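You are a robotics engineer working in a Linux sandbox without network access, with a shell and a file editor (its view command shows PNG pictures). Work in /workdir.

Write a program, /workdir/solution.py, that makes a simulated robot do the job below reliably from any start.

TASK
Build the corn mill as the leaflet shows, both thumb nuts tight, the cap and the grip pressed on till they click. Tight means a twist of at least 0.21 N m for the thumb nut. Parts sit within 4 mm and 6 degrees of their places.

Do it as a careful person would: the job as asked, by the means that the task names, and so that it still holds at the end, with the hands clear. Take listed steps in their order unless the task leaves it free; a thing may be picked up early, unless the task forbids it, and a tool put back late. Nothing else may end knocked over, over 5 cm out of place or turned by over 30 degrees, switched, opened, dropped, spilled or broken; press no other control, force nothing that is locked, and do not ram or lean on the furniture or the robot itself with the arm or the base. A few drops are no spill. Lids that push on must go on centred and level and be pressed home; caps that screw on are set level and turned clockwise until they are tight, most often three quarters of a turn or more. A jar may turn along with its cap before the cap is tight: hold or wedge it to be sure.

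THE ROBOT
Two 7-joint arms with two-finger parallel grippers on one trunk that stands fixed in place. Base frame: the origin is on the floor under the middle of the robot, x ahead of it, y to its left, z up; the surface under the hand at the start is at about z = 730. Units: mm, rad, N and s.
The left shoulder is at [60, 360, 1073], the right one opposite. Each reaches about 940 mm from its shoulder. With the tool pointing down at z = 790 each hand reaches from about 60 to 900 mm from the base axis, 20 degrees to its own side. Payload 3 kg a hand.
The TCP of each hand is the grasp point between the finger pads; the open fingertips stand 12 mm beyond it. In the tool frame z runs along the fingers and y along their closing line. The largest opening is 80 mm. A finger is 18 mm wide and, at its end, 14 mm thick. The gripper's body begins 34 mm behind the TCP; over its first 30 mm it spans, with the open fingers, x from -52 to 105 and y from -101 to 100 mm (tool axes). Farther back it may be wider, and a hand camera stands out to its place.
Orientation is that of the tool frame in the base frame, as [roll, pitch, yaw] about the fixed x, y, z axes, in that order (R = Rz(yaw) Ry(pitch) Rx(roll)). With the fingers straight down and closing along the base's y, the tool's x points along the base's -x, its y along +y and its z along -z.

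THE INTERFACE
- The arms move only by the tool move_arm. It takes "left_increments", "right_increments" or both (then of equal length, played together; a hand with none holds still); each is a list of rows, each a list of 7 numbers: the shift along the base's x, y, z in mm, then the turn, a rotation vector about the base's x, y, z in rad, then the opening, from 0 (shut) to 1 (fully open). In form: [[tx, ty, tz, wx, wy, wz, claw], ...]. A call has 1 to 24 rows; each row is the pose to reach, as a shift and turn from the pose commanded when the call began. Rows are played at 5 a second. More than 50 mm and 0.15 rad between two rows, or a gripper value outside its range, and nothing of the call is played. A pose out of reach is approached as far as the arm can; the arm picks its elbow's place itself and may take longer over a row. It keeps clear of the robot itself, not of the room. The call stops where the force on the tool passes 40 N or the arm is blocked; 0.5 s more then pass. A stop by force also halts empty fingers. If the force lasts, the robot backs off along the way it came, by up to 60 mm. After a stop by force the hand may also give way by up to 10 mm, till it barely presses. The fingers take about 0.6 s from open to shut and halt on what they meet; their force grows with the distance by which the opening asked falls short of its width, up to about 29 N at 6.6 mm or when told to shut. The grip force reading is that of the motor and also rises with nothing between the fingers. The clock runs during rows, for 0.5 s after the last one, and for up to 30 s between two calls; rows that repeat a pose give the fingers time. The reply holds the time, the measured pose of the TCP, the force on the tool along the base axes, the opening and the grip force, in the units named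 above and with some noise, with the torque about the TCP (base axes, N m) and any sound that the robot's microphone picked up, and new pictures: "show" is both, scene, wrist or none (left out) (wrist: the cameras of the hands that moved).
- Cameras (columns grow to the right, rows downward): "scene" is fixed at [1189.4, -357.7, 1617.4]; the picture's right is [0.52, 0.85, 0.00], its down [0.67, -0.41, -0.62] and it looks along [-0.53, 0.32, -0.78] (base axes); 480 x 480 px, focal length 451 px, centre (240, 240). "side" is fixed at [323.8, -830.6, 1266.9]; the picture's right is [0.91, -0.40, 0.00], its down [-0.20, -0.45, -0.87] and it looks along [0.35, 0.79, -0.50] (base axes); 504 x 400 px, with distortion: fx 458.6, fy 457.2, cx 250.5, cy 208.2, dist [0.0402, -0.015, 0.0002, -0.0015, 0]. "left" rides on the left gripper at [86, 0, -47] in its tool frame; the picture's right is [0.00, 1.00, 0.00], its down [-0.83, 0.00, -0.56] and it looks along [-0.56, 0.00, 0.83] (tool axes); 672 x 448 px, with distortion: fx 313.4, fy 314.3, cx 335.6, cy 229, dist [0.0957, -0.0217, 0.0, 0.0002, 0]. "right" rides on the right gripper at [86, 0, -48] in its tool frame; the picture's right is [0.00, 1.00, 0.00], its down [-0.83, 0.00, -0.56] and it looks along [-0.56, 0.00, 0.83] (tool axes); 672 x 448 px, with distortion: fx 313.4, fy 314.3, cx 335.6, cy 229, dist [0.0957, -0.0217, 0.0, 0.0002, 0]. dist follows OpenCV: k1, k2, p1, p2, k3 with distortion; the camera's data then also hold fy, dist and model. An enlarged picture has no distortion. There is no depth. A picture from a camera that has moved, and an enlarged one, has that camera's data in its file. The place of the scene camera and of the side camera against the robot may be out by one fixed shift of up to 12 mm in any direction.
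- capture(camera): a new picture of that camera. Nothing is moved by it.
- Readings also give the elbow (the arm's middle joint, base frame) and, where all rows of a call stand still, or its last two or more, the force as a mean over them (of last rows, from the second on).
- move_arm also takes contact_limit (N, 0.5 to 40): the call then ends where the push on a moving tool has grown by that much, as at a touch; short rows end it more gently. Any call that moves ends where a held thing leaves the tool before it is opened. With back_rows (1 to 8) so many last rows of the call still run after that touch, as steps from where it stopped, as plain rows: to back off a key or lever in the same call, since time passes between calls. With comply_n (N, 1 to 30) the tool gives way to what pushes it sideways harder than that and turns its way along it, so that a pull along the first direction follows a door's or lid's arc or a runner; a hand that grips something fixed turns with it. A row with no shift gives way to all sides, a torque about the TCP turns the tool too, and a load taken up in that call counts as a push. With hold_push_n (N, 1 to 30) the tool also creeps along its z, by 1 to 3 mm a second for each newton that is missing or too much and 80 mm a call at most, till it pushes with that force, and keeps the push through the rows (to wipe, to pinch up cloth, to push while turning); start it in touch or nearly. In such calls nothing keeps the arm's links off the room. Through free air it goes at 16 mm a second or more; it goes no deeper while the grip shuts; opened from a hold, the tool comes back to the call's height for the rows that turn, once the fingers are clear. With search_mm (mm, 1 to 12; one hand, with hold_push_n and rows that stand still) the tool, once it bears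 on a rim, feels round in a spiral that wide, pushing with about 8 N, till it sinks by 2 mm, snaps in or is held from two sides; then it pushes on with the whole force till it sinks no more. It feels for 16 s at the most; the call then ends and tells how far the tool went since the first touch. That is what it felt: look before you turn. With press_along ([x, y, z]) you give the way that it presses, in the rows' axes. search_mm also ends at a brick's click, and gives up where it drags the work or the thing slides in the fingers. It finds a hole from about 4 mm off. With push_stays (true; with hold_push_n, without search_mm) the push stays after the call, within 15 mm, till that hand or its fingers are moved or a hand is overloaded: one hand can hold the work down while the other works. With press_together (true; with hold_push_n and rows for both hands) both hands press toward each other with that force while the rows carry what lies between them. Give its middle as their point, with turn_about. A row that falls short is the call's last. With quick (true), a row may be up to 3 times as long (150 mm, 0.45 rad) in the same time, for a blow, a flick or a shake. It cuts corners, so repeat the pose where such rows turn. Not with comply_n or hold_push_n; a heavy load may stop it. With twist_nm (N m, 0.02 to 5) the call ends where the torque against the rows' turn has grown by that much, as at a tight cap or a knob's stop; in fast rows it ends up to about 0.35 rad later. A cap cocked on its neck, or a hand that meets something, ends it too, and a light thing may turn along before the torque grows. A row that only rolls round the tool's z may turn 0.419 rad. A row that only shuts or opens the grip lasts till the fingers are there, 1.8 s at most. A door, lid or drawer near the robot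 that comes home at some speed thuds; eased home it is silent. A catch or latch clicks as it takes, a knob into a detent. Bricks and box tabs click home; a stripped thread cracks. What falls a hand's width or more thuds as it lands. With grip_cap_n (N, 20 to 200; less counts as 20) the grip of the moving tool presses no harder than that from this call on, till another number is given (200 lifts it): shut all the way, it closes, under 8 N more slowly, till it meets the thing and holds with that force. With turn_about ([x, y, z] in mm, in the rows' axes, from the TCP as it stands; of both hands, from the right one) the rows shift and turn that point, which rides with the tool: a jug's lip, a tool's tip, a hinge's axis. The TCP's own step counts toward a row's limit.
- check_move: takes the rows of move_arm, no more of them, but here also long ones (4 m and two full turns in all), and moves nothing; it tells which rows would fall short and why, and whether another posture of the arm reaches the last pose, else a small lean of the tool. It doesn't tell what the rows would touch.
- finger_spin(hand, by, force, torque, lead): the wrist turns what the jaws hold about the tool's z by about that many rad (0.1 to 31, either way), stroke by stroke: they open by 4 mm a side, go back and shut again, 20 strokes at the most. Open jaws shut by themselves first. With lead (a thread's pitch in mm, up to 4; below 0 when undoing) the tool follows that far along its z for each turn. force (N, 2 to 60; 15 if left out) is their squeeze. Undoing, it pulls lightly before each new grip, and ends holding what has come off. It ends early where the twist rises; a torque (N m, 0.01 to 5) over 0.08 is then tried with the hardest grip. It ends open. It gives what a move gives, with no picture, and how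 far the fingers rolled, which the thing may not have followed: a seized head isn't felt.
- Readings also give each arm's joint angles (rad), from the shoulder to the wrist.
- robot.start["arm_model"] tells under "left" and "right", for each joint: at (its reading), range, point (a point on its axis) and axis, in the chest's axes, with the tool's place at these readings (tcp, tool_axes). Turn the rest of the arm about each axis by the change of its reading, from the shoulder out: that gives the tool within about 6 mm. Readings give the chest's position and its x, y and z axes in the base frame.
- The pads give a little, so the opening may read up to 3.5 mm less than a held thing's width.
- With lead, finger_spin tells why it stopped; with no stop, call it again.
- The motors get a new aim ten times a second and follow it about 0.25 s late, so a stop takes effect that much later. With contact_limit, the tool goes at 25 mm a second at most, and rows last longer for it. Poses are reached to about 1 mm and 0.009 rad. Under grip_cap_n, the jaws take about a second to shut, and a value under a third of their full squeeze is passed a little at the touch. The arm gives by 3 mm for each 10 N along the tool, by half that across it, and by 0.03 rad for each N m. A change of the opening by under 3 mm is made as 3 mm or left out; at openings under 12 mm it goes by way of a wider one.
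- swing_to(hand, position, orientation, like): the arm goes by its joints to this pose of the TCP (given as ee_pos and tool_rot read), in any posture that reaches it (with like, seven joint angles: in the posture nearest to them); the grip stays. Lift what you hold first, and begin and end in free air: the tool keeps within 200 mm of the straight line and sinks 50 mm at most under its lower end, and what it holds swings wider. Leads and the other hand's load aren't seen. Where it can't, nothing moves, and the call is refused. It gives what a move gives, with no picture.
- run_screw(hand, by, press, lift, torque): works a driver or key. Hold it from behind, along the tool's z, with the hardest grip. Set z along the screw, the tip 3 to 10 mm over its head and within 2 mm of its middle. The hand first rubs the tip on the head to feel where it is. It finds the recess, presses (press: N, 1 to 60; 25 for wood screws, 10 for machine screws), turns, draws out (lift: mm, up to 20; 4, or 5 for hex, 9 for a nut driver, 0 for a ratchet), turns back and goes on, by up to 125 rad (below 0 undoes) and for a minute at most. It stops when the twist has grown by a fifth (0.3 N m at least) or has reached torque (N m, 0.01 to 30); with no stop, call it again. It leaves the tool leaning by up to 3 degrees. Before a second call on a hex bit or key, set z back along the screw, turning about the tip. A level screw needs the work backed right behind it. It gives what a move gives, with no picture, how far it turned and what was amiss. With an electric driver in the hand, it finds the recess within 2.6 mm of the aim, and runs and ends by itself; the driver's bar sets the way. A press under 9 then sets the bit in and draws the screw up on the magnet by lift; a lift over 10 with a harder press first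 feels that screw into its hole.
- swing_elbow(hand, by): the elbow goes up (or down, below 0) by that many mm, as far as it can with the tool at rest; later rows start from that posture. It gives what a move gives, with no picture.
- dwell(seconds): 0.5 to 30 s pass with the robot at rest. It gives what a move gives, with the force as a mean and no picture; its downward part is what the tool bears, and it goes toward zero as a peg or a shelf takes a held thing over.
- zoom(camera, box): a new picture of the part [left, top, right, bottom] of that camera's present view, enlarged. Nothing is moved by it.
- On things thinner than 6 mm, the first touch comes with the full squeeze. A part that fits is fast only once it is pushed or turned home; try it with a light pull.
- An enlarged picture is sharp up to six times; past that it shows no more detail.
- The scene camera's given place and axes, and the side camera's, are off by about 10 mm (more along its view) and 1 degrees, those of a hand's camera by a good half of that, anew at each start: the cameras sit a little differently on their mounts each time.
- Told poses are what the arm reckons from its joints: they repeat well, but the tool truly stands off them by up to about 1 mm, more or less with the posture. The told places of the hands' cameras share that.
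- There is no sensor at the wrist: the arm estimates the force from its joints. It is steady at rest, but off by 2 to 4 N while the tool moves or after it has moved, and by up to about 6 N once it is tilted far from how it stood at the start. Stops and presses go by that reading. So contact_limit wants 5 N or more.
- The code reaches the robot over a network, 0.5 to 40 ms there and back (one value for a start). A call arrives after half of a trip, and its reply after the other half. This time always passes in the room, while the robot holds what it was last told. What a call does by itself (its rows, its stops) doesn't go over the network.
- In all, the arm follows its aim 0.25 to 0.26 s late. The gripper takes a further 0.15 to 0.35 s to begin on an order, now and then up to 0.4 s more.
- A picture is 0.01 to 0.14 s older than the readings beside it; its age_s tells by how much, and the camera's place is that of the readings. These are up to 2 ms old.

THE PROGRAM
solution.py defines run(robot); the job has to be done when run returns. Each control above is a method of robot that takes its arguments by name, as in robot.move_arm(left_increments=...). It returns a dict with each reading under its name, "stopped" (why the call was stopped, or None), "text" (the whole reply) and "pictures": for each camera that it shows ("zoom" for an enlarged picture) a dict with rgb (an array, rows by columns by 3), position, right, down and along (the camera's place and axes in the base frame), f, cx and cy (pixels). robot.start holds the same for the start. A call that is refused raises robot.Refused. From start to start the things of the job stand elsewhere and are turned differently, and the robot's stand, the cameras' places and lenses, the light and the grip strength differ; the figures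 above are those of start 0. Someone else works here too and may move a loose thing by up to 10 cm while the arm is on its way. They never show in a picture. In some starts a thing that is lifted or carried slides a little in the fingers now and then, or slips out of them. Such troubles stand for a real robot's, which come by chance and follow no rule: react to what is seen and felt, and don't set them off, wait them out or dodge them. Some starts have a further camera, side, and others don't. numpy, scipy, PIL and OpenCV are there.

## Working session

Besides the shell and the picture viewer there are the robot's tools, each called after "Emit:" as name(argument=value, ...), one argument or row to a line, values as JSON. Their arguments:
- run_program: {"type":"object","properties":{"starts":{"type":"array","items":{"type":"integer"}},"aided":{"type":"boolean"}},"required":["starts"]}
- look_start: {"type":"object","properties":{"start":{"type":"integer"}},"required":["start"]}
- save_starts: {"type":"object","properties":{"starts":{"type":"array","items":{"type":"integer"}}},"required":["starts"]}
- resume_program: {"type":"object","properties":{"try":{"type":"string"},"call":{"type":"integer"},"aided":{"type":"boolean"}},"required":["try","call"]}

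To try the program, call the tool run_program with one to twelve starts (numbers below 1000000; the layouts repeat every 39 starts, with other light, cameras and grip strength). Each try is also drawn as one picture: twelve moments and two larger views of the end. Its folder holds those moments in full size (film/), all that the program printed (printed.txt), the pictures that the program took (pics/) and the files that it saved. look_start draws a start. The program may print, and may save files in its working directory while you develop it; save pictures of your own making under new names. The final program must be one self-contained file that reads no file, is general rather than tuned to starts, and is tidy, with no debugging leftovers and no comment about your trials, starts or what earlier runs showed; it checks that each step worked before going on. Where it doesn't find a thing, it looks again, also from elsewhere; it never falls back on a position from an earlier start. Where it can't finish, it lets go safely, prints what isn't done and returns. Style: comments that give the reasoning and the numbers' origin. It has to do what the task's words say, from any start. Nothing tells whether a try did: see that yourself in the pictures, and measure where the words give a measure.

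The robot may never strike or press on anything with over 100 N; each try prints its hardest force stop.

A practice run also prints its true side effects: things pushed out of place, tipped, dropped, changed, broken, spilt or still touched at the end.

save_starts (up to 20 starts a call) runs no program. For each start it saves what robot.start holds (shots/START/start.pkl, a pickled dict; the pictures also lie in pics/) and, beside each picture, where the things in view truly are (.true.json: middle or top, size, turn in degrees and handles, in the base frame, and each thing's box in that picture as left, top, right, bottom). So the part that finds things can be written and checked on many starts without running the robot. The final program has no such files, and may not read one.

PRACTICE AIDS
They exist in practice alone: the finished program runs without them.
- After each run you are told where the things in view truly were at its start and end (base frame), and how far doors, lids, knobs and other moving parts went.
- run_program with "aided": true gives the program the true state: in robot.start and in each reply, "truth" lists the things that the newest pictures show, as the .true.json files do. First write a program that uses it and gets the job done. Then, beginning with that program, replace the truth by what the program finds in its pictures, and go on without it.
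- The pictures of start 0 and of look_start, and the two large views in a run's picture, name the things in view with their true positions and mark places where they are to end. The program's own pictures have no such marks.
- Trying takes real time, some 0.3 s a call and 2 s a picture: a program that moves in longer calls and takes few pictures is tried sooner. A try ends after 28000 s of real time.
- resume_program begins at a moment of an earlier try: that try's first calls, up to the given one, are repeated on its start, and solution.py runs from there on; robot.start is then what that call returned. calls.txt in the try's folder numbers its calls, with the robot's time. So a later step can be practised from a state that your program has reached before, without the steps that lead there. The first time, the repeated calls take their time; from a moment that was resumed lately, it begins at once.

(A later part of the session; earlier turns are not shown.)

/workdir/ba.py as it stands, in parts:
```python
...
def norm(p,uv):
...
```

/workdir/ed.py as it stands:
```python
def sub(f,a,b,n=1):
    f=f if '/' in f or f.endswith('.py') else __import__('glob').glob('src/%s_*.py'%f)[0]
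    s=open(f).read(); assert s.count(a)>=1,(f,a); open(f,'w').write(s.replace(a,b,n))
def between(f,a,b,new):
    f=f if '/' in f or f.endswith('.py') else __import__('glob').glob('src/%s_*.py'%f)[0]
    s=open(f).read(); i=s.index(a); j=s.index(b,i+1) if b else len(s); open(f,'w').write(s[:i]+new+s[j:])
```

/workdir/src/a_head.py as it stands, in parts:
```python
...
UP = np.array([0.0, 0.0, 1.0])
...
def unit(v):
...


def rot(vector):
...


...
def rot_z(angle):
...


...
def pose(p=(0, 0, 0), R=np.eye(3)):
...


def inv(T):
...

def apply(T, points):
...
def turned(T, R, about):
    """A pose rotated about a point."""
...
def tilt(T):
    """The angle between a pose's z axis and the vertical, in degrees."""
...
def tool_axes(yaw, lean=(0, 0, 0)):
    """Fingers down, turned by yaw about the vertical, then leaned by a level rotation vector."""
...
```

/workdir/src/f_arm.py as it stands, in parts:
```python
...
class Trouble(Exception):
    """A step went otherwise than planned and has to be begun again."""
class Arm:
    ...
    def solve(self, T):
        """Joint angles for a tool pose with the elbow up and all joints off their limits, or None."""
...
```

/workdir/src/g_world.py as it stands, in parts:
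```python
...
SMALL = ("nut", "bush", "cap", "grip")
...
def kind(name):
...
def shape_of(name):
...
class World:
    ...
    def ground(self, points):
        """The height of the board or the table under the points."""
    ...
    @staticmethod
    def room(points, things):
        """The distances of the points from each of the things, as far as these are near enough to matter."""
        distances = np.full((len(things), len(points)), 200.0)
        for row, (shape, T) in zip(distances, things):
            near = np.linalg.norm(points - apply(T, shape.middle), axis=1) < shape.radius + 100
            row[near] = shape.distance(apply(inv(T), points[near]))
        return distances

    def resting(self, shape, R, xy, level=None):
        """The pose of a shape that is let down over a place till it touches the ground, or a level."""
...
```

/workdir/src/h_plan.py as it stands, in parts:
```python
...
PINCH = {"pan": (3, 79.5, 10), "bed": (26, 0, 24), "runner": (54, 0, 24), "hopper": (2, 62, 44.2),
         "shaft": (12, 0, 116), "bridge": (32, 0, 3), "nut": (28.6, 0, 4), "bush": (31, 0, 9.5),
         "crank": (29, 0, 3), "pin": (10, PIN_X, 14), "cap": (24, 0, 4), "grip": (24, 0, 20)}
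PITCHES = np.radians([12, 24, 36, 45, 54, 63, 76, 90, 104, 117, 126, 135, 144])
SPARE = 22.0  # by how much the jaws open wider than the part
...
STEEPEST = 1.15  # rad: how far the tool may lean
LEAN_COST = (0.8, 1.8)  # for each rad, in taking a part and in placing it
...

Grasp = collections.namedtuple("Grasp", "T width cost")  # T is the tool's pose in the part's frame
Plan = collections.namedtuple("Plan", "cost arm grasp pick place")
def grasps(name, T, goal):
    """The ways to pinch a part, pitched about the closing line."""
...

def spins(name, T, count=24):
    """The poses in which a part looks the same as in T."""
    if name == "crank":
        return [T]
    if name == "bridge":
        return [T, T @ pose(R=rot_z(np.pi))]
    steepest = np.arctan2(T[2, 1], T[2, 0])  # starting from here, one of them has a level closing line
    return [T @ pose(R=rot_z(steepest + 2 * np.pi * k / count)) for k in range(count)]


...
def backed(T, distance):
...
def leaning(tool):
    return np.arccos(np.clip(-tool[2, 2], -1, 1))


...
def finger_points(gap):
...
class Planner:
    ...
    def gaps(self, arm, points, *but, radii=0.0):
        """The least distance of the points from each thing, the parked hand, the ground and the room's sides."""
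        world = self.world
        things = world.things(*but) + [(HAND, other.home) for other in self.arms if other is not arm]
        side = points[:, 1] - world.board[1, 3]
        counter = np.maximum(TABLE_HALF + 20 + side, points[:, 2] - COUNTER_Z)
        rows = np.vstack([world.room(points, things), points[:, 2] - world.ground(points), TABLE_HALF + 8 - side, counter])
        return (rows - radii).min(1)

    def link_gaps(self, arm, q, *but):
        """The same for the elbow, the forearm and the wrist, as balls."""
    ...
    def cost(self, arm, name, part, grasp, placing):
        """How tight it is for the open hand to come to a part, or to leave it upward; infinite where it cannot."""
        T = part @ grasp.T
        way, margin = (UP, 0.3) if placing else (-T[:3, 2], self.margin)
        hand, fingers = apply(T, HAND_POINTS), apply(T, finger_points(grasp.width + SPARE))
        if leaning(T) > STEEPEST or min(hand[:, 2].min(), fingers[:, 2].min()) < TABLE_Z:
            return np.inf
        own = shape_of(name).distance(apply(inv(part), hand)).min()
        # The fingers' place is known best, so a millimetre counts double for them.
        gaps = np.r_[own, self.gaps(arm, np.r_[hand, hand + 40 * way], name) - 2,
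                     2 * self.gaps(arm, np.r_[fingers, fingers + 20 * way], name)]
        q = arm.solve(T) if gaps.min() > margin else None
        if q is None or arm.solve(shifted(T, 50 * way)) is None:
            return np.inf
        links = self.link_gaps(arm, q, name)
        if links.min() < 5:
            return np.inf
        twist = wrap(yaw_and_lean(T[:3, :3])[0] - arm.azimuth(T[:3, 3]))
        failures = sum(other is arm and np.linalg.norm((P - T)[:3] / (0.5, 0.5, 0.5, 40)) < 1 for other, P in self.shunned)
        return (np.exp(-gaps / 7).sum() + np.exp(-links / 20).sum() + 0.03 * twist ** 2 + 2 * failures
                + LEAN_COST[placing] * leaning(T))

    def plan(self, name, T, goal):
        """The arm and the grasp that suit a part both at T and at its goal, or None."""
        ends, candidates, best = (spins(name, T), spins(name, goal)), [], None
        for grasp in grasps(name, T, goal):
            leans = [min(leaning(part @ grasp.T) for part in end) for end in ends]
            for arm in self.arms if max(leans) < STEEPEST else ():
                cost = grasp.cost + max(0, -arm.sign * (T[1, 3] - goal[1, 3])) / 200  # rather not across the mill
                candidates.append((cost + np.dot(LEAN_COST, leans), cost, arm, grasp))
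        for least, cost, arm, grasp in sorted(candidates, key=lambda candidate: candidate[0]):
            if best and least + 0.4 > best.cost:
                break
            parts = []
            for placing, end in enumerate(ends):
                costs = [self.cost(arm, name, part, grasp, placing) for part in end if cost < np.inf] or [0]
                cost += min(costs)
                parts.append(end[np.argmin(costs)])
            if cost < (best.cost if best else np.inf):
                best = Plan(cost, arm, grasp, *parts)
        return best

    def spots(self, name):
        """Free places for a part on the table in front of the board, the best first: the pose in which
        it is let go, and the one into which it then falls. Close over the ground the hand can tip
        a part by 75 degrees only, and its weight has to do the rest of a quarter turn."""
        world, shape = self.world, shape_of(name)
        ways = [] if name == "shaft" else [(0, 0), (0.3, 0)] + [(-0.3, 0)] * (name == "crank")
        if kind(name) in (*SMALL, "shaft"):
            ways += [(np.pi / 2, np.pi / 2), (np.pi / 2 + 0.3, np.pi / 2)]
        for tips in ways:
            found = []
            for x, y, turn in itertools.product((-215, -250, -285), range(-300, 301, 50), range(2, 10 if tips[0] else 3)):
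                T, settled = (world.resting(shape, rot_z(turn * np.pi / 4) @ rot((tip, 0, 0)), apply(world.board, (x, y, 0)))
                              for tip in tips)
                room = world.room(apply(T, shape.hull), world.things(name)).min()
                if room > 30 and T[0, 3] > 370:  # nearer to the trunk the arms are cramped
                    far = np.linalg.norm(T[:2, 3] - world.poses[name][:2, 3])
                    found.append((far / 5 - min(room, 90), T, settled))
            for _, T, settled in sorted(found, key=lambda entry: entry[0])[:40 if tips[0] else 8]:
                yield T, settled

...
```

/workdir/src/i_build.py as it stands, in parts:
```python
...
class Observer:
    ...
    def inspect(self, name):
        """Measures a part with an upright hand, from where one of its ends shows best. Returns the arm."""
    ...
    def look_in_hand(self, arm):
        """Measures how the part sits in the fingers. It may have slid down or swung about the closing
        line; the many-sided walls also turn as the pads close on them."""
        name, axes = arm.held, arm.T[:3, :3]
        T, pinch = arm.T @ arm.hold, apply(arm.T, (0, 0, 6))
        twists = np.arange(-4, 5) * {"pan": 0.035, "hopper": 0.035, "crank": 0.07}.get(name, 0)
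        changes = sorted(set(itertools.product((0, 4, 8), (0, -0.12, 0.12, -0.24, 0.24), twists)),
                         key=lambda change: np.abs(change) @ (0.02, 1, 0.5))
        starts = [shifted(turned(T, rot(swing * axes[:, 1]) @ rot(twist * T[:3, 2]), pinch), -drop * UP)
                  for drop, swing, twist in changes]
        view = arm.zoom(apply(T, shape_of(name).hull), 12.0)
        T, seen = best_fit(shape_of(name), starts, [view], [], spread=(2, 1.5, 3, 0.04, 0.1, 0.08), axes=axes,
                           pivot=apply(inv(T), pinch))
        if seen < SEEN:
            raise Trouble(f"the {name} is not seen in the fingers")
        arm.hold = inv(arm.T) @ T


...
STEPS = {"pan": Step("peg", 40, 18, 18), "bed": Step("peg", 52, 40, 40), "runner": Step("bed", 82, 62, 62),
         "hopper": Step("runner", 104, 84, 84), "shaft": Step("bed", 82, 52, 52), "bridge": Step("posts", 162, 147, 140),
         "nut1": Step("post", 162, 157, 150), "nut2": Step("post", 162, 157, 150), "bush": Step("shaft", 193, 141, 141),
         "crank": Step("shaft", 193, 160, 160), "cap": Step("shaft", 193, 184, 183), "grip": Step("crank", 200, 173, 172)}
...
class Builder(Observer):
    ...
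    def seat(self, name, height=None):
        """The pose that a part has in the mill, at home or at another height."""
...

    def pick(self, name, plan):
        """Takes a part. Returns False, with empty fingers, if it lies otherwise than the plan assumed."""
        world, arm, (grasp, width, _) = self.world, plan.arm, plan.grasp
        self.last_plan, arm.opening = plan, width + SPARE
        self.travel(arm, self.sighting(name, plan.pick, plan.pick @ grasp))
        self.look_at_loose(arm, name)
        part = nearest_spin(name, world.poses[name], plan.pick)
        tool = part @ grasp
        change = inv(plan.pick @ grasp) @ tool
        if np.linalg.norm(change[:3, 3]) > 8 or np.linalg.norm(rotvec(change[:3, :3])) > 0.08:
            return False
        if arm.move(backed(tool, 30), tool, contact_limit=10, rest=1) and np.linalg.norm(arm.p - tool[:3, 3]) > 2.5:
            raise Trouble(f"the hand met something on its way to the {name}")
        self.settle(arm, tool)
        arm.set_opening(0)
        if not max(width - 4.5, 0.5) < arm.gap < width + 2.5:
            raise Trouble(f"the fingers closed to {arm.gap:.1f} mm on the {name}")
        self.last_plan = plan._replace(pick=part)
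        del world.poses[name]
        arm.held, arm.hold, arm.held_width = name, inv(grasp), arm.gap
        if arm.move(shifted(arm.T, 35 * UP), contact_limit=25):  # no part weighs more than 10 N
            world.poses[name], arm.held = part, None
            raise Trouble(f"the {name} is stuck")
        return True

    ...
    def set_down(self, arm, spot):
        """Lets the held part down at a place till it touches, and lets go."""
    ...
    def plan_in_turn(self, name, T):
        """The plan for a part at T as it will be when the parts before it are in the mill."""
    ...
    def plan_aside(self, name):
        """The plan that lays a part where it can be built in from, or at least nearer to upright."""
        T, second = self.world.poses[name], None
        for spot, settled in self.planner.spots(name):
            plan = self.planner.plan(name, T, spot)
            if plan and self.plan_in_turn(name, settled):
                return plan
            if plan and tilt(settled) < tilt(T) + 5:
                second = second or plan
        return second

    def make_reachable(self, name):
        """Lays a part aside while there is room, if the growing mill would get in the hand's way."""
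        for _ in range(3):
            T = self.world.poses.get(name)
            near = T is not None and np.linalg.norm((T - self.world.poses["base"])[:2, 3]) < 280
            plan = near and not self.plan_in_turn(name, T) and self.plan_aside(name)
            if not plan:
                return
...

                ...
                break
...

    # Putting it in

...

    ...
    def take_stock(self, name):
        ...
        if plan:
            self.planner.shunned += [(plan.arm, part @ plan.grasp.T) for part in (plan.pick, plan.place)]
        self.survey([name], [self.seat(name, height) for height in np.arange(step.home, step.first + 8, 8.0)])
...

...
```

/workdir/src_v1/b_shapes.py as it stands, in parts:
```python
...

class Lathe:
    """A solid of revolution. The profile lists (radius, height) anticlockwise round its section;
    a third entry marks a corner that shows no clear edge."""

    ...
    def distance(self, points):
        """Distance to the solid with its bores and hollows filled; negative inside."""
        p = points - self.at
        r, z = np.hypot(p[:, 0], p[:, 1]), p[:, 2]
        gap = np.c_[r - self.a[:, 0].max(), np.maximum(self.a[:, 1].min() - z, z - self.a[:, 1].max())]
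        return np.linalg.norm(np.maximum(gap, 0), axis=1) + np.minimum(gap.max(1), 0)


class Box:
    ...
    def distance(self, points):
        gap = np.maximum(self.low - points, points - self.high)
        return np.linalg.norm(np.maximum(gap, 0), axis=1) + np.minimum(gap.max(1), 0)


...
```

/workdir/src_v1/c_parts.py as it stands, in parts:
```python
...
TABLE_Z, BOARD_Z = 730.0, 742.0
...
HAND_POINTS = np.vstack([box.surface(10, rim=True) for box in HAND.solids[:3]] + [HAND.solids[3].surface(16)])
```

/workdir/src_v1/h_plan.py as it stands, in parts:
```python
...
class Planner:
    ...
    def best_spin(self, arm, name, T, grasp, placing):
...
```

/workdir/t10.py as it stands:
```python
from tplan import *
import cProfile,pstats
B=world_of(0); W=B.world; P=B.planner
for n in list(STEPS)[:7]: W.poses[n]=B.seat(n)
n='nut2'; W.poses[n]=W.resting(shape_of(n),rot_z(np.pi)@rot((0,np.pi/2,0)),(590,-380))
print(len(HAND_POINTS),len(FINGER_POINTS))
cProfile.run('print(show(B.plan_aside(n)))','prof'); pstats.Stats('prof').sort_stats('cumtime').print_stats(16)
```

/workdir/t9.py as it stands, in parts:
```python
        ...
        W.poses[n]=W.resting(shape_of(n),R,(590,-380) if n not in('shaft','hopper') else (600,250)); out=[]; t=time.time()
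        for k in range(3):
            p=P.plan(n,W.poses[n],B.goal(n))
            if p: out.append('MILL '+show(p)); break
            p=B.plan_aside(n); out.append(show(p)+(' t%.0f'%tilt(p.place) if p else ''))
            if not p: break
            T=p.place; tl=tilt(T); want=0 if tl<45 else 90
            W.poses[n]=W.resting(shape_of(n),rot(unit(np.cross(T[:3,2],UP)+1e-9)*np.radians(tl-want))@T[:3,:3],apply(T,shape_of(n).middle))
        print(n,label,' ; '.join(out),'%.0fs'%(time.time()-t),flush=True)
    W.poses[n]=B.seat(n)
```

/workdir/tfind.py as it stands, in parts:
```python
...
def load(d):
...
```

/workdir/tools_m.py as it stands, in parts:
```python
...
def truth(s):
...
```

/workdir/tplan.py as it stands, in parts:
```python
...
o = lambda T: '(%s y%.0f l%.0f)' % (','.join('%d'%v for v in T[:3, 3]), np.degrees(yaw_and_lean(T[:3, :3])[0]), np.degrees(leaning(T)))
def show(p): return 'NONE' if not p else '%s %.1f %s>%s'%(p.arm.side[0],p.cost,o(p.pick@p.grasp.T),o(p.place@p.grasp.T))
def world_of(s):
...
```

```bash
cd /workdir && export OMP_NUM_THREADS=1 OPENBLAS_NUM_THREADS=1; python3 - <<'E'
from ed import *
sub('g','''    def room(points, things):
        """The distances of the points from each of the things, as far as these are near enough to matter."""
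        distances = np.full((len(things), len(points)), 200.0)
        for row, (shape, T) in zip(distances, things):
            near = np.linalg.norm(points - apply(T, shape.middle), axis=1) < shape.radius + 100
            row[near] = shape.distance(apply(inv(T), points[near]))
        return distances
''','''    def room(points, things, within=100.0):
        """The distances of the points from each of the things, as far as these are near enough to matter."""
        distances = np.full((len(things), len(points)), 200.0)
        squares = (points ** 2).sum(1)
        for row, (shape, T) in zip(distances, things):
            middle = apply(T, shape.middle)
            near = squares - 2 * points @ middle + middle @ middle < (shape.radius + within) ** 2
            if near.any():
                row[near] = shape.distance((points[near] - T[:3, 3]) @ T[:3, :3])
        return distances
''')
sub('h','''        rows = np.vstack([world.room(points, things), points[:, 2]''','''        rows = np.vstack([world.room(points, things, 35 + 1.5 * np.max(radii)), points[:, 2]''')
sub('b','''        r, z = np.hypot(p[:, 0], p[:, 1]), p[:, 2]
        gap = np.c_[r - self.a[:, 0].max(), np.maximum(self.a[:, 1].min() - z, z - self.a[:, 1].max())]
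        return np.linalg.norm(np.maximum(gap, 0), axis=1) + np.minimum(gap.max(1), 0)
''','''        (_, low), (radius, high) = self.a.min(0), self.a.max(0)
        return outside(np.hypot(p[:, 0], p[:, 1]) - radius, np.maximum(low - p[:, 2], p[:, 2] - high))
''')
sub('b','''        gap = np.maximum(self.low - points, points - self.high)
        return np.linalg.norm(np.maximum(gap, 0), axis=1) + np.minimum(gap.max(1), 0)
''','''        return outside(*np.maximum(self.low - points, points - self.high).T)
''')
sub('b','''

class Lathe:''','''

def outside(*gaps):
    """The distance from a solid, given the distances from its faces; negative inside."""
    return np.sqrt(sum(np.maximum(gap, 0) ** 2 for gap in gaps)) + np.minimum(functools.reduce(np.maximum, gaps), 0)


class Lathe:''')
between('h','    def plan(self, name, T, goal):','    def spots(','''    def best_spin(self, arm, name, parts, grasp, placing):
        return min(((self.cost(arm, name, part, grasp, placing), part) for part in parts), key=lambda pair: pair[0])

    def plans(self, name, T, goals):
        """For each goal, the arm and the grasp that suit a part best both at T and there, or None."""
        picks, starts = {}, spins(name, T)
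        for goal in goals:
            ends, candidates, best = spins(name, goal), [], None
            for grasp in grasps(name, T, goal):
                leans = [leaning(np.array(parts) @ grasp.T).min() for parts in (starts, ends)]
                for arm in self.arms if max(leans) < STEEPEST else ():
                    cost = grasp.cost + max(0, -arm.sign * (T[1, 3] - goal[1, 3])) / 200  # rather not across the mill
                    candidates.append((cost + np.dot(LEAN_COST, leans), cost, arm, grasp))
            for least, cost, arm, grasp in sorted(candidates, key=lambda candidate: candidate[0]):
                if best and least + 0.4 > best.cost:
                    break
                key = arm.side, grasp.T.tobytes()
                if key not in picks:
                    picks[key] = self.best_spin(arm, name, starts, grasp, False)
                picking, pick = picks[key]
                if cost + picking < (best.cost if best else np.inf):
                    placing, place = self.best_spin(arm, name, ends, grasp, True)
                    if cost + picking + placing < (best.cost if best else np.inf):
                        best = Plan(cost + picking + placing, arm, grasp, pick, place)
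            yield best

    def plan(self, name, T, goal):
        return next(self.plans(name, T, [goal]))

''')
sub('h','np.clip(-tool[2, 2], -1, 1)','np.clip(-tool[..., 2, 2], -1, 1)')
sub('h','''        hand, fingers = apply(T, HAND_POINTS), apply(T, finger_points(grasp.width + SPARE))
        if leaning(T) > STEEPEST or min(hand[:, 2].min(), fingers[:, 2].min()) < TABLE_Z:
            return np.inf
''','''        if leaning(T) > STEEPEST or (HAND_POINTS @ T[2, :3]).min() + T[2, 3] < TABLE_Z:
            return np.inf
        hand, fingers = apply(T, HAND_POINTS), apply(T, finger_points(grasp.width + SPARE))
''')
sub('i','''        T, second = self.world.poses[name], None
        for spot, settled in self.planner.spots(name):
            plan = self.planner.plan(name, T, spot)
''','''        T, second = self.world.poses[name], None
        spots = list(self.planner.spots(name))
        for (_, settled), plan in zip(spots, self.planner.plans(name, T, [spot for spot, _ in spots])):
''')
E
python3 t10.py | cut -c1-150 | tail -30 | head -22; tail -n +22 tplan.log
```

```text
1406 70
r 0.5 (585,-380,760 y-0 l0)>(439,-329,748 y-0 l0)
Thu Dec 24 03:35:56 2026    prof

         1934774 function calls (1934766 primitive calls) in 3.775 seconds

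   Ordered by: cumulative time
   List reduced from 193 to 16 due to restriction <16>

   ncalls  tottime  percall  cumtime  percall filename:lineno(function)
        1    0.000    0.000    3.776    3.776 {built-in method builtins.exec}
        1    0.000    0.000    3.776    3.776 <string>:1(<module>)
        1    0.000    0.000    3.775    3.775 <string>:1571(plan_aside)
       52    0.047    0.001    2.941    0.057 <string>:1176(plans)
      190    0.000    0.000    2.524    0.013 <string>:1173(best_spin)
     1153    0.003    0.000    2.524    0.002 {built-in method builtins.min}
     4750    0.005    0.000    2.520    0.001 <string>:1174(<genexpr>)
     4560    0.034    0.000    2.515    0.001 <string>:1151(cost)
        1    0.000    0.000    1.699    1.699 <string>:1565(plan_in_turn)
        1    0.000    0.000    1.698    1.698 <string>:1199(plan)
        1    0.000    0.000    1.698    1.698 {built-in method builtins.next}
      175    0.006    0.000    1.518    0.009 <string>:678(solve)
```

```bash
cd /workdir && export OMP_NUM_THREADS=1 OPENBLAS_NUM_THREADS=1; pkill -f tplan.py; python3 tplan.py $(seq 21 38) > tplan2.log 2>&1 &
cd /workdir; export OMP_NUM_THREADS=1 OPENBLAS_NUM_THREADS=1; cat > t8.py <<'E'
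from tplan import *
def why(B,n,E,placing,gs,arms=None):
    W=B.world;P=B.planner
    for arm in arms or B.arms:
      for g in gs:
        rows=[]
        for part in spins(n,E):
            X=part@g.T
            if leaning(X)>STEEPEST: continue
            way=UP if placing else -X[:3,2]; hand, fingers = apply(X, HAND_POINTS), apply(X, finger_points(g.width + SPARE))
            names=[k for k in W.poses if k!=n]+['leaf','sock','hand','ground','wall','counter']
            gh=P.gaps(arm,np.r_[hand,hand+40*way],n)-2; gf=2*P.gaps(arm,np.r_[fingers,fingers+20*way],n)
            rows.append((min(gh.min(),gf.min()),X,gh,gf,names))
        if not rows: continue
        m,X,gh,gf,names=max(rows,key=lambda r:r[0]); q=arm.solve(X)
        print(' ',arm.side[0],o(X),[(k,round(v)) for k,v in zip(names,gh) if v<5],[(k,round(v)) for k,v in zip(names,gf) if v<5], q is not None and [(k,round(v)) for k,v in zip(names,P.link_gaps(arm,q,n)) if v<10])
if __name__=='__main__':
  for s in (6,14):
    B=world_of(s); W=B.world; print(s,W.board[:3,3],{k:v[:2,3].round().tolist() for k,v in W.poses.items()}); n='bridge'; T=W.poses[n]
    why(B,n,T,0,list(grasps(n,T,T))[:3],B.arms[:1]); print([x[0][:3,3].round() for x in B.planner.spots(n)])
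  B=world_of(13); W=B.world; n='grip'; T=W.poses[n]; print(W.board[:3,3],T)
  for k in list(STEPS)[:-1]: W.poses[k]=B.seat(k)
  why(B,n,T,0,[g for g in grasps(n,T,T) if g.cost>1][:16],B.arms[1:])
E
python3 t8.py; wait; cat tplan2.log
```

```text
6 [670. -25. 742.] {'base': [650.0, -25.0], 'pan': [600.0, 220.0], 'bed': [758.0, 183.0], 'runner': [814.0, 378.0], 'hopper': [503.0, -272.0], 'shaft': [640.0, 360.0], 'bridge': [785.0, -25.0], 'bush': [490.0, 359.0], 'crank': [515.0, -79.0], 'nut1': [739.0, -16.0], 'nut2': [828.0, -341.0], 'cap': [775.0, -204.0], 'grip': [723.0, -440.0]}
  l (785,-25,765 y-90 l0) [] [('nut1', -10)] False
  l (785,-25,766 y-90 l12) [] [('nut1', -6)] False
  l (785,-26,767 y-90 l24) [] [('nut1', -5)] False
[array([385., -25., 730.]), array([385.,  25., 730.]), array([385.,  75., 730.]), array([385., 125., 730.]), array([420., 125., 730.]), array([385., 175., 730.]), array([420.,  75., 730.]), array([420., -25., 730.]), array([386., -25., 735.]), array([384., -25., 735.]), array([386.,  25., 735.]), array([384.,  25., 735.]), array([386.,  75., 735.]), array([384.,  75., 735.]), array([386., 125., 735.]), array([384., 125., 735.]), array([386.,  24., 735.]), array([384.,  26., 735.]), array([421., 125., 735.]), array([419., 125., 735.]), array([386., 175., 735.]), array([386., -26., 735.]), array([384., 175., 735.]), array([384., -24., 735.]), array([386., 176., 735.]), array([384., 174., 735.]), array([421.,  75., 735.]), array([419.,  75., 735.]), array([386., 126., 735.]), array([384., 124., 735.]), array([421., -25., 735.]), array([421.,  25., 735.]), array([419., -25., 735.]), array([419.,  25., 735.]), array([385.,  74., 747.]), array([385.,  76., 747.]), array([421.,  24., 737.]), array([419.,  26., 747.]), array([421., -26., 737.]), array([419.,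 -24., 747.]), array([421., 175., 735.]), array([419., 175., 735.]), array([386., -75., 735.]), array([384., -75., 735.]), array([386., 225., 735.]), array([384., 225., 735.]), array([421., 176., 737.]), array([419., 174., 747.])]
14 [720.  25. 742.] {'base': [700.0, 25.0], 'pan': [650.0, 270.0], 'bed': [820.0, 245.0], 'runner': [802.0, 433.0], 'hopper': [643.0, -363.0], 'shaft': [690.0, 410.0], 'bridge': [835.0, 25.0], 'bush': [508.0, 391.0], 'crank': [818.0, -342.0], 'nut1': [774.0, -153.0], 'nut2': [563.0, -190.0], 'cap': [719.0, -172.0], 'grip': [707.0, -257.0]}
  l (835,25,765 y-90 l0) [] [] False
  l (835,24,766 y-90 l12) [] [] False
  l (835,23,767 y-90 l24) [] [] False
[array([505.,  25., 730.]), array([470.,  25., 730.]), array([470.,  75., 730.]), array([435.,  25., 730.]), array([435., -25., 730.]), array([435.,  75., 730.]), array([470., 125., 730.]), array([435., -75., 730.]), array([506.,  25., 735.]), array([504.,  25., 735.]), array([471.,  25., 735.]), array([469.,  25., 735.]), array([471.,  75., 735.]), array([469.,  75., 735.]), array([436.,  25., 735.]), array([436.,  24., 735.]), array([436.,  26., 735.]), array([434.,  24., 735.]), array([434.,  26., 735.]), array([434.,  25., 735.]), array([436., -25., 735.]), array([436.,  75., 735.]), array([436., -26., 735.]), array([436.,  76., 735.]), array([434., -24., 735.]), array([434.,  74., 735.]), array([434., -25., 735.]), array([434.,  75., 735.]), array([436., -75., 735.]), array([436., 125., 735.]), array([436., -76., 735.]), array([436., 126., 735.]), array([434., -74., 735.]), array([434., 124., 735.]), array([434., -75., 735.]), array([434., 125., 735.]), array([471., 125., 735.]), array([469., 125., 735.]), array([ 436., -125.,  735.]), array([436., 175., 735.]), array([ 436., -126.,  735.]), array([436.,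 176., 735.]), array([ 434., -124.,  735.]), array([434., 174., 735.]), array([ 434., -125.,  735.]), array([434., 175., 735.]), array([436.,  74., 735.]), array([434.,  76., 735.])]
[620. -25. 742.] [[   0.04   -0.17    0.98  475.32]
 [  -0.15    0.97    0.17 -502.65]
 [  -0.99   -0.16    0.02  741.63]
 [   0.      0.      0.      1.  ]]
  r (515,-494,746 y-180 l66) [('ground', -65), ('counter', 2)] [('ground', -35)] []
  r (514,-493,748 y-178 l54) [('ground', -45), ('counter', 4)] [('ground', -34)] []
  r (514,-493,749 y-176 l46) [('ground', -28)] [('ground', -32)] []
  r (513,-495,751 y-170 l35) [('ground', -18), ('counter', -8)] [('ground', -12)] []
  r (511,-496,752 y-170 l26) [('ground', 0), ('counter', -10)] [('ground', -9)] []
  r (507,-496,752 y-170 l13) [('counter', -12)] [('ground', -6)] [('counter', 6)]
  r (503,-497,753 y-170 l1) [('counter', -15)] [('ground', -2)] False
  r (501,-497,752 y-170 l15) [('counter', -23)] [('ground', -6)] False
  r (498,-496,751 y-167 l32) [('ground', 4), ('counter', -7)] [('ground', -29)] False
  r (496,-496,750 y-165 l40) [('ground', 3), ('counter', -9)] [('ground', -24)] False
  r (495,-497,749 y-164 l48) [('ground', -3), ('counter', -12)] [('ground', -24)] False
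  r (494,-497,748 y-162 l56) [('ground', -10), ('counter', -14)] [('ground', -25)] False
  r (515,-496,746 y20 l66) [('ground', -22), ('counter', -11)] [('ground', -11)] []
21 11s early bridge NONE 0s | early cap l 1.5 (691,-26,759 y-3 l12)>(405,-25,747 y-45 l12) 3s | runner t12 l 1.3 (782,422,777 y70 l0)>(599,-24,841 y-45 l12) | ** bridge t0 at [735. -25. 750.] aside NONE | ** nut2 t90 at [ 478. -478.  744.] aside r 4.5 (490,-482,755 y-20 l0)>(403,-319,755 y135 l15)
22 9s early bridge r 0.9 (785,-25,765 y90 l0)>(385,-25,745 y90 l0) 0s | nut2 t0 l 1.5 (535,-60,759 y16 l12)>(649,-132,916 y-45 l12) | ** grip t90 at [ 856. -375.  742.] aside r 2.4 (884,-375,748 y-180 l14)>(447,-325,748 y-0 l14)
23 7s early bridge l 1.0 (785,25,765 y-90 l0)>(385,25,745 y-90 l0) 1s | early crank l 1.4 (561,-31,757 y-8 l0)>(420,-254,745 y-90 l0) 0s | nut1 t0 r 2.1 (631,-138,760 y73 l24)>(648,131,917 y45 l24) | cap t0 r 1.3 (795,-137,759 y-45 l12)>(650,25,943 y30 l12)
Traceback (most recent call last):
  File "/workdir/tplan.py", line 23, in <module>
    B=world_of(s); W=B.world; t0=time.time(); out=[]
  File "/workdir/tplan.py", line 7, in world_of
    bd=[t for t in truth(s) if 'board' in t['name']][0]; W.board=pose((*bd['centre'][:2],742),rot_z(np.radians(wrap(bd['yaw'],90))))
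       ~~~~~~~~~~~~~~~~~~~~~~~~~~~~~~~~~~~~~~~~~~~~~^^^
IndexError: list index out of range
```

```bash
cd /workdir && export OMP_NUM_THREADS=1 OPENBLAS_NUM_THREADS=1; cat > t11.py <<'E'
from tplan import *
B=world_of(14); arm=B.arms[0]; print(arm.shoulder, arm.limits.T)
for lean in (0,6,12,18,24):
    for r in range(760,960,5):
        T=pose((60+r,360,765),tool_axes(-np.pi/2,(0,-np.radians(lean),0)))
        q=arm.solve(T)
        if q is None: print(lean,r-5,last); break
        last=q
for s in range(39):
    t={x['name']:x for x in truth(s)}; b=t['mill bridge']; r=pickle.load(open(f'shots/{s}/start.pkl','rb'))
    print(s,b['centre'][:2],b['yaw'],round(np.hypot(b['centre'][0]-60-r['chest position'][0],360-abs(b['centre'][1]))),np.round(r['chest position']),'| ',end='\n' if s%3==2 else '')
print([x['name'] for x in truth(24)])
E
python3 t11.py
```

```text
[  59.97  359.99 1073.1 ] [[-2.86 -1.73 -2.86  0.1  -2.86 -0.58 -3.65]
 [ 2.86  1.73  2.86  3.04  2.86  3.12  2.08]]
0 795 [-0.    1.33  0.    0.71 -0.    1.11 -1.57]
6 815 [-0.    1.35  0.    0.7  -0.    0.99 -1.57]
12 835 [-0.    1.39  0.    0.64 -0.    0.9  -1.57]
18 850 [-0.    1.4   0.    0.67 -0.    0.76 -1.57]
24 865 [-0.    1.45  0.    0.62 -0.    0.65 -1.57]
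0 [780.0, -34.0] -91.0 790 [  -0.   -0. 1073.] | 1 [785.0, -25.0] -90.0 799 [  -0.   -0. 1073.] | 2 [735.0, 25.0] -90.0 753 [   0.    0. 1073.] | 
3 [735.0, -25.0] -90.0 754 [  -0.    0. 1073.] | 4 [785.0, -25.0] -90.0 799 [  -0.   -0. 1073.] | 5 [735.0, -25.0] -90.0 754 [  -0.   -0. 1073.] | 
6 [785.0, -25.0] -90.0 799 [  -0.   -0. 1073.] | 7 [785.0, -25.0] -90.0 799 [   0.   -0. 1073.] | 8 [735.0, -25.0] -90.0 754 [  -0.    0. 1073.] | 
9 [735.0, 25.0] -90.0 753 [   0.    0. 1073.] | 10 [735.0, 25.0] -90.0 754 [   0.    0. 1073.] | 11 [785.0, 75.0] -90.0 779 [  -0.    0. 1073.] | 
12 [735.0, 125.0] -90.0 715 [  -0.    0. 1073.] | 13 [735.0, -25.0] -90.0 754 [  -0.    0. 1073.] | 14 [835.0, 25.0] -90.0 844 [  -0.    0. 1073.] | 
15 [785.0, -25.0] -90.0 798 [   0.    0. 1073.] | 16 [785.0, -25.0] -90.0 799 [  -0.   -0. 1073.] | 17 [785.0, -25.0] -90.0 799 [   0.    0. 1073.] | 
18 [735.0, 25.0] -90.0 753 [   0.    0. 1073.] | 19 [735.0, 25.0] -90.0 754 [  -0.    0. 1073.] | 20 [735.0, 25.0] -90.0 754 [  -0.   -0. 1073.] | 
21 [735.0, -25.0] -90.0 753 [   0.    0. 1073.] | 22 [785.0, -25.0] -90.0 799 [  -0.   -0. 1073.] | 23 [785.0, 25.0] -90.0 799 [  -0.   -0. 1073.] | 
24 [785.0, 25.0] -90.0 799 [  -0.   -0. 1073.] | 25 [735.0, -25.0] -90.0 754 [  -0.   -0. 1073.] | 26 [735.0, 25.0] -90.0 754 [  -0.   -0. 1073.] | 
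27 [785.0, -25.0] -90.0 799 [   0.   -0. 1073.] | 28 [785.0, 75.0] -90.0 779 [  -0.    0. 1073.] | 29 [835.0, 75.0] -90.0 826 [   0.   -0. 1073.] | 
30 [735.0, -25.0] -90.0 754 [  -0.    0. 1073.] | 31 [780.0, 64.0] -91.0 778 [   0.   -0. 1073.] | 32 [735.0, -25.0] -90.0 753 [   0.   -0. 1073.] | 
33 [735.0, -25.0] -90.0 753 [   0.   -0. 1073.] | 34 [835.0, 25.0] -90.0 844 [   0.    0. 1073.] | 35 [785.0, 25.0] -90.0 799 [  -0.   -0. 1073.] | 
36 [735.0, 25.0] -90.0 754 [  -0.   -0. 1073.] | 37 [785.0, 25.0] -90.0 799 [  -0.    0. 1073.] | 38 [735.0, 25.0] -90.0 754 [  -0.   -0. 1073.] | 
['mill base', 'masa pan', 'bed stone', 'runner stone', 'corn hopper', 'feed shaft', 'mill bridge', 'red nylon bush', 'mill crank', 'thumb nut', 'thumb nut', 'black shaft cap', 'wooden grip']
```

```bash
cd /workdir && export OMP_NUM_THREADS=1 OPENBLAS_NUM_THREADS=1; python3 - <<'E'
from ed import *
between('h','Grasp = collections','def spins(','''# T is the tool's pose in the part's frame while it holds the part, taking that in which it closes on it.
Grasp = collections.namedtuple("Grasp", "T taking width cost")
Plan = collections.namedtuple("Plan", "cost name arm grasp pick place")


def pinches(name, T, aside):
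    """The places to pinch a part at: the pose of the pads' middle, the width there, and a cost."""
    fallen, top = tilt(T) > 30, shape_of(name).hull[:, 2].max()
    pinch = "pin" if name == "crank" and fallen and aside else kind(name)
    width, offset, tips = PINCH[pinch]
    frame = pose(R=rot_z(-np.pi / 2 * (pinch == "pin")))
    pitches = [0] if offset and tilt(T) < 10 else [0, *PITCHES, *-PITCHES]
    for pitch, turn in itertools.product(pitches, (0, np.pi) if offset or name == "crank" else (0,)):
        # The pad's foremost corner reaches to tips, or nearly to the top of a part that is taken from its foot's side.
        corner = 8 * abs(np.cos(pitch)) + 9 * abs(np.sin(pitch))
        height = tips + corner if abs(pitch) < 1.6 else top - 1.5 - corner
        for along in (0, -35, 35) if name == "bridge" and aside else (0,):
            yield frame @ pose((along, offset, height), tool_axes(turn) @ rot((0, pitch, 0))), width, abs(along) / 50
    if fallen and aside and kind(name) in SMALL:  # end to end
        for turn in (np.pi / 2, -np.pi / 2):
            yield pose((0, 0, top / 2), rot((0, np.pi / 2, 0)) @ tool_axes(turn)), top, 0.3


def grasps(name, T, goal):
    """All ways to hold a part. On a lying one the fingers may have to stay back, to keep off the ground.
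    A bridge beyond the upright tool's reach is taken with the tool rolled, and settles in the fingers."""
    aside = goal[2, 3] < BOARD_Z + 10
    rolls = np.radians([0, 8, -8, 14, -14, 20, -20] if name == "bridge" and aside else [0])
    for (pads, width, cost), roll in itertools.product(pinches(name, T, aside), rolls):
        for back in (0, 3, 7) if tilt(T) > 30 else (12 * abs(roll),):
            tool = backed(pads, 4 + back)  # the pads' middle is 4 mm beyond the TCP
            yield Grasp(tool, turned(tool, rot((roll, 0, 0)), pads[:3, 3]), width, cost + back / 5)


''')
sub('h','        T = part @ grasp.T\n        way','        T = part @ (grasp.T if placing else grasp.taking)\n        way')
sub('h','''        return (np.exp(-gaps / 7).sum() + np.exp(-links / 20).sum() + 0.03 * twist ** 2 + 2 * failures
                + LEAN_COST[placing] * leaning(T))''','''        return (np.exp(-gaps / 7).sum() + np.exp(-links / 20).sum() + np.exp((0.72 - q[3]) / 0.12)
                + 0.03 * twist ** 2 + 2 * failures + LEAN_COST[placing] * leaning(T))''')
sub('h','''leans = [leaning(np.array(parts) @ grasp.T).min() for parts in (starts, ends)]''','''leans = leaning(np.array(starts) @ grasp.taking).min(), leaning(np.array(ends) @ grasp.T).min()''')
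sub('h','key = arm.side, grasp.T.tobytes()','key = arm.side, grasp.taking.tobytes()')
sub('h','Plan(cost + picking + placing, arm,','Plan(cost + picking + placing, name, arm,')
between('h','        ways = [] if name == "shaft"','        for tips in ways','''        ways = [(0, 0)]
        if tilt(world.poses[name]) > 30:
            ways += [(0.3, 0), (-0.3, 0)] if name == "crank" else [(0.3, 0), (np.pi / 2, np.pi / 2), (np.pi / 2 + 0.3, np.pi / 2)]
        if name == "shaft":  # it does not stand by itself
            ways = [(np.pi / 2, np.pi / 2)]
''')
sub('i','''    def pick(self, name, plan):''','''    def pick(self, plan):''')
sub('i','''        world, arm, (grasp, width, _) = self.world, plan.arm, plan.grasp''','''        world, name, arm, (hold, grasp, width, _) = self.world, plan.name, plan.arm, plan.grasp''')
sub('i','name, inv(grasp), arm.gap','name, inv(hold), arm.gap')
between('i','    def make_reachable(self','    # Putting it in','''    def plan_room(self, name):
        """The plan that lays a part aside, or else its nearest neighbour, which may be what blocks it."""
        world = self.world
        loose = [other for other in world.poses if other not in (name, "shaft", *world.built)]
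        gaps = world.room(apply(world.poses[name], shape_of(name).hull), [(shape_of(other), world.poses[other]) for other in loose])
        near = [other for gap, other in sorted(zip(gaps.min(1), loose)) if gap < 60]
        return next(filter(None, map(self.plan_aside, [name, *near])), None)

    def lay_aside(self, plan):
        if self.pick(plan):
            self.set_down(plan.arm, plan.place)
            if tilt(plan.place) > 6:
                self.inspect(plan.name)

    def make_reachable(self, name):
        """Lays a part aside while there is room, if the growing mill would get in the hand's way."""
        for _ in range(4):
            T = self.world.poses.get(name)
            near = T is not None and np.linalg.norm((T - self.world.poses["base"])[:2, 3]) < 280
            plan = near and not self.plan_in_turn(name, T) and self.plan_room(name)
            if not plan:
                return
            self.lay_aside(plan)

    def fetch(self, name):
        """Takes a part for the mill, by way of other places if it has to be turned first. Returns the plan."""
        if name not in self.world.poses:
            raise Trouble(f"the {name} is not found")
        look = tilt(self.world.poses[name]) > 6
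        for _ in range(7):
            if look:
                self.inspect(name)
            before = self.world.poses[name]
            plan = self.planner.plan(name, before, self.goal(name))
            if plan and self.pick(plan):
                return plan
            aside = not plan and self.plan_room(name)
            if aside:
                self.lay_aside(aside)
            elif look and not plan:
                break
            look = not (plan or aside) or tilt(self.world.poses[name]) > tilt(before) + 30
        raise Trouble(f"there is no way to take the {name}")

''')
sub('i','''[(plan.arm, part @ plan.grasp.T) for part in (plan.pick, plan.place)]''','''[(plan.arm, plan.pick @ plan.grasp.taking), (plan.arm, plan.place @ plan.grasp.T)]''')
sub('i','''        twists = np.arange(-4, 5) * {"pan": 0.035, "hopper": 0.035, "crank": 0.07}.get(name, 0)
''','''        twists = np.arange(-4, 5) * {"pan": 0.035, "hopper": 0.035, "crank": 0.07, "bridge": 0.08}.get(name, 0)
        about = T[:3, 0 if name == "bridge" else 2]
''')
sub('i','rot(twist * T[:3, 2]), pinch)','rot(twist * about), pinch)')
sub('tplan.py',"o(p.pick@p.grasp.T),","o(p.pick@p.grasp.taking),")
sub('tplan.py',"'%s %.1f %s>%s'%(","'%s %s %.1f %s>%s'%(p.name,")
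sub('tplan.py',"bd=[t for t in truth(s) if 'board' in t['name']][0];","bd=([t for t in truth(s) if 'board' in t['name']]+[dict(centre=np.add(t['centre'],(20,0,0)),yaw=0) for t in truth(s) if 'base' in t['name']])[0];")
between('tplan.py',"        T=W.poses[n]\n","    print(s,",'''        for k in range(3):
            T=W.poses[n]
            if np.linalg.norm((T-W.poses['base'])[:2,3])>280 or B.plan_in_turn(n,T): break
            p=B.plan_room(n); out.append('early %s'%show(p))
            if not p: break
            W.poses[p.name]=p.place
    for n in STEPS:
        for k in range(3):
            p=B.planner.plan(n,W.poses[n],B.goal(n))
            if p: break
            p2=B.plan_room(n); out.append('** %s t%.0f aside %s'%(n,tilt(W.poses[n]),show(p2)))
            if not p2: break
            T=p2.place; tl=tilt(T); want=0 if tl<45 else 90
            W.poses[p2.name]=W.resting(shape_of(p2.name),rot(unit(np.cross(T[:3,2],UP)+1e-9)*np.radians(tl-want))@T[:3,:3],apply(T,shape_of(p2.name).middle))
        if p and (p.cost>2.5 or leaning(p.place@p.grasp.T)>.3 or leaning(p.pick@p.grasp.T)>.4): out.append('t%.0f %s'%(tilt(W.poses[n]),show(p)))
        W.poses[n]=B.seat(n); W.built.append(n)
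''')
E
python3 tplan.py $(seq 20 38) > tplan2.log 2>&1 & cd /workdir;  OMP_NUM_THREADS=1 OPENBLAS_NUM_THREADS=1 python3 tplan.py $(seq 0 19) > tplan.log 2>&1; wait; cat tplan.log tplan2.log | sed 's/early bridge \(.\) \([0-9.]*\) (\([0-9-]*,[0-9-]*\),[0-9]* y[0-9-]* \(l[0-9]*\))>([^)]*)/B:\1 \2 \3 \4/'
```

```text
0 13s B:r 1.4 780,-34 l0 | early nut1 r 3.3 (671,-206,759 y60 l12)>(374,-328,747 y45 l12)
1 10s B:r 1.6 784,-25 l8
2 10s B:l 1.6 735,25 l0 | t0 grip r 2.6 (509,-15,776 y26 l24)>(534,24,949 y30 l24)
3 13s B:r 0.9 735,-25 l0 | t0 cap l 3.3 (692,26,760 y-162 l24)>(598,-24,944 y-30 l24)
4 20s B:r 1.9 785,-60 l0 | ** nut2 t90 aside nut2 r 3.0 (671,-481,756 y-70 l0)>(455,-325,755 y45 l0) | t90 nut2 r 3.1 (447,-317,747 y135 l36)>(648,-135,917 y60 l54)
5 14s B:r 0.9 735,-25 l0
6 20s B:r 2.0 785,-60 l0 | early nut1 r 1.6 (739,-16,758 y174 l0)>(385,225,746 y60 l0)
7 11s B:r 1.9 785,-60 l0
8 8s B:r 0.9 735,-25 l0
9 7s B:r 1.0 735,25 l0
10 7s B:l 0.9 735,25 l0 | t19 crank r 3.0 (536,-441,750 y-84 l8)>(599,25,918 y0 l12) | t0 cap r 2.7 (686,-61,760 y168 l24)>(598,24,944 y30 l24)
11 9s B:l 1.0 785,75 l0 | t11 runner l 1.4 (854,497,778 y24 l14)>(649,76,842 y-60 l24)
12 9s B:l 1.2 735,125 l0 | ** grip t90 aside grip r 3.8 (519,-354,748 y120 l27)>(401,-171,748 y-45 l27) | t90 grip r 3.5 (396,-166,745 y135 l27)>(535,121,948 y75 l63)
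13 10s B:r 0.9 735,-25 l0 | ** grip t89 aside grip r 2.4 (495,-499,745 y-80 l1)>(406,-325,745 y-0 l15) | t90 grip r 3.5 (405,-312,745 y90 l27)>(534,-28,948 y60 l63)
14 27s early bed l 0.3 (820,245,778 y0 l0)>(470,125,766 y-30 l0) | early nut1 r 1.2 (774,-153,758 y-2 l0)>(505,-75,746 y60 l0) | early NONE | ** bridge t0 aside NONE
15 8s B:r 1.9 785,-60 l0 | t0 cap r 2.4 (647,-189,760 y100 l24)>(648,-25,944 y30 l24)
16 9s B:r 1.9 785,-60 l0 | ** grip t90 aside grip r 3.1 (876,-302,748 y10 l14)>(447,-325,748 y180 l14) | t90 grip l 5.1 (442,-325,745 y180 l27)>(584,-21,948 y-60 l63)
17 8s B:r 1.9 785,-60 l0
18 9s B:r 1.0 735,25 l0 | t0 nut1 l 2.4 (693,101,760 y-166 l24)>(598,134,917 y-45 l24) | t0 cap r 1.8 (701,-136,760 y-6 l24)>(600,26,944 y60 l24)
19 7s B:r 1.0 735,25 l0
20 10s B:r 1.0 735,25 l0
21 10s B:r 1.6 735,10 l0 | early cap l 1.7 (691,-26,758 y-168 l0)>(405,-325,746 y-0 l0) | ** nut2 t90 aside nut2 r 3.4 (486,-481,755 y-110 l0)>(372,-222,755 y45 l15) | t90 nut2 r 3.1 (362,-217,747 y135 l36)>(598,-135,917 y60 l54)
22 12s B:r 1.9 785,-60 l0 | ** grip t90 aside grip r 2.6 (884,-375,748 y-180 l14)>(447,-325,748 y-0 l14) | t90 grip l 5.1 (442,-325,745 y180 l27)>(584,-21,948 y-60 l63)
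23 11s B:l 1.9 785,60 l0 | early crank l 1.4 (561,-31,757 y-8 l0)>(420,-254,745 y-90 l0) | t0 nut1 r 2.1 (631,-138,760 y73 l24)>(648,131,917 y45 l24)
24 14s B:l 1.9 785,60 l0
25 11s B:r 0.9 735,-25 l0 | t89 grip r 3.5 (418,-236,745 y40 l26)>(534,-28,948 y60 l63)
26 7s B:r 1.0 735,25 l0 | ** crank t17 aside NONE
27 10s B:r 1.9 785,-60 l0
28 9s B:l 1.3 785,75 l0
29 18s B:l 3.2 834,110 l8 | t90 grip r 3.6 (528,-149,745 y-0 l27)>(634,71,948 y60 l63)
30 6s B:r 0.9 735,-25 l0
31 7s B:l 1.0 780,64 l0 | t11 runner l 1.4 (846,503,778 y50 l13)>(644,67,842 y-61 l24)
32 7s B:r 0.9 735,-25 l0
33 5s B:r 0.9 735,-25 l0
34 34s early bed l 0.3 (820,245,778 y-15 l0)>(470,75,766 y-30 l0) | early nut1 r 1.8 (779,-155,758 y-14 l0)>(470,-225,746 y15 l0) | early NONE | ** bridge t0 aside NONE | ** nut2 t52 aside nut2 r 2.0 (902,-307,750 y180 l24)>(497,-275,748 y-0 l14) | t90 nut2 l 4.3 (494,-275,747 y180 l45)>(697,-83,917 y15 l45) | ** crank t21 aside NONE
35 9s B:l 1.9 785,60 l0
36 6s B:l 0.9 735,25 l0
37 12s B:l 1.9 785,60 l0 | t0 cap r 3.1 (826,-117,759 y52 l12)>(649,24,943 y30 l12) | t90 grip r 3.6 (473,-208,745 y-10 l27)>(584,21,948 y60 l63)
38 15s B:r 0.9 735,25 l0 | t0 bridge l 3.0 (405,75,746 y-90 l12)>(588,35,905 y-105 l12) | ** crank t17 aside NONE
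```

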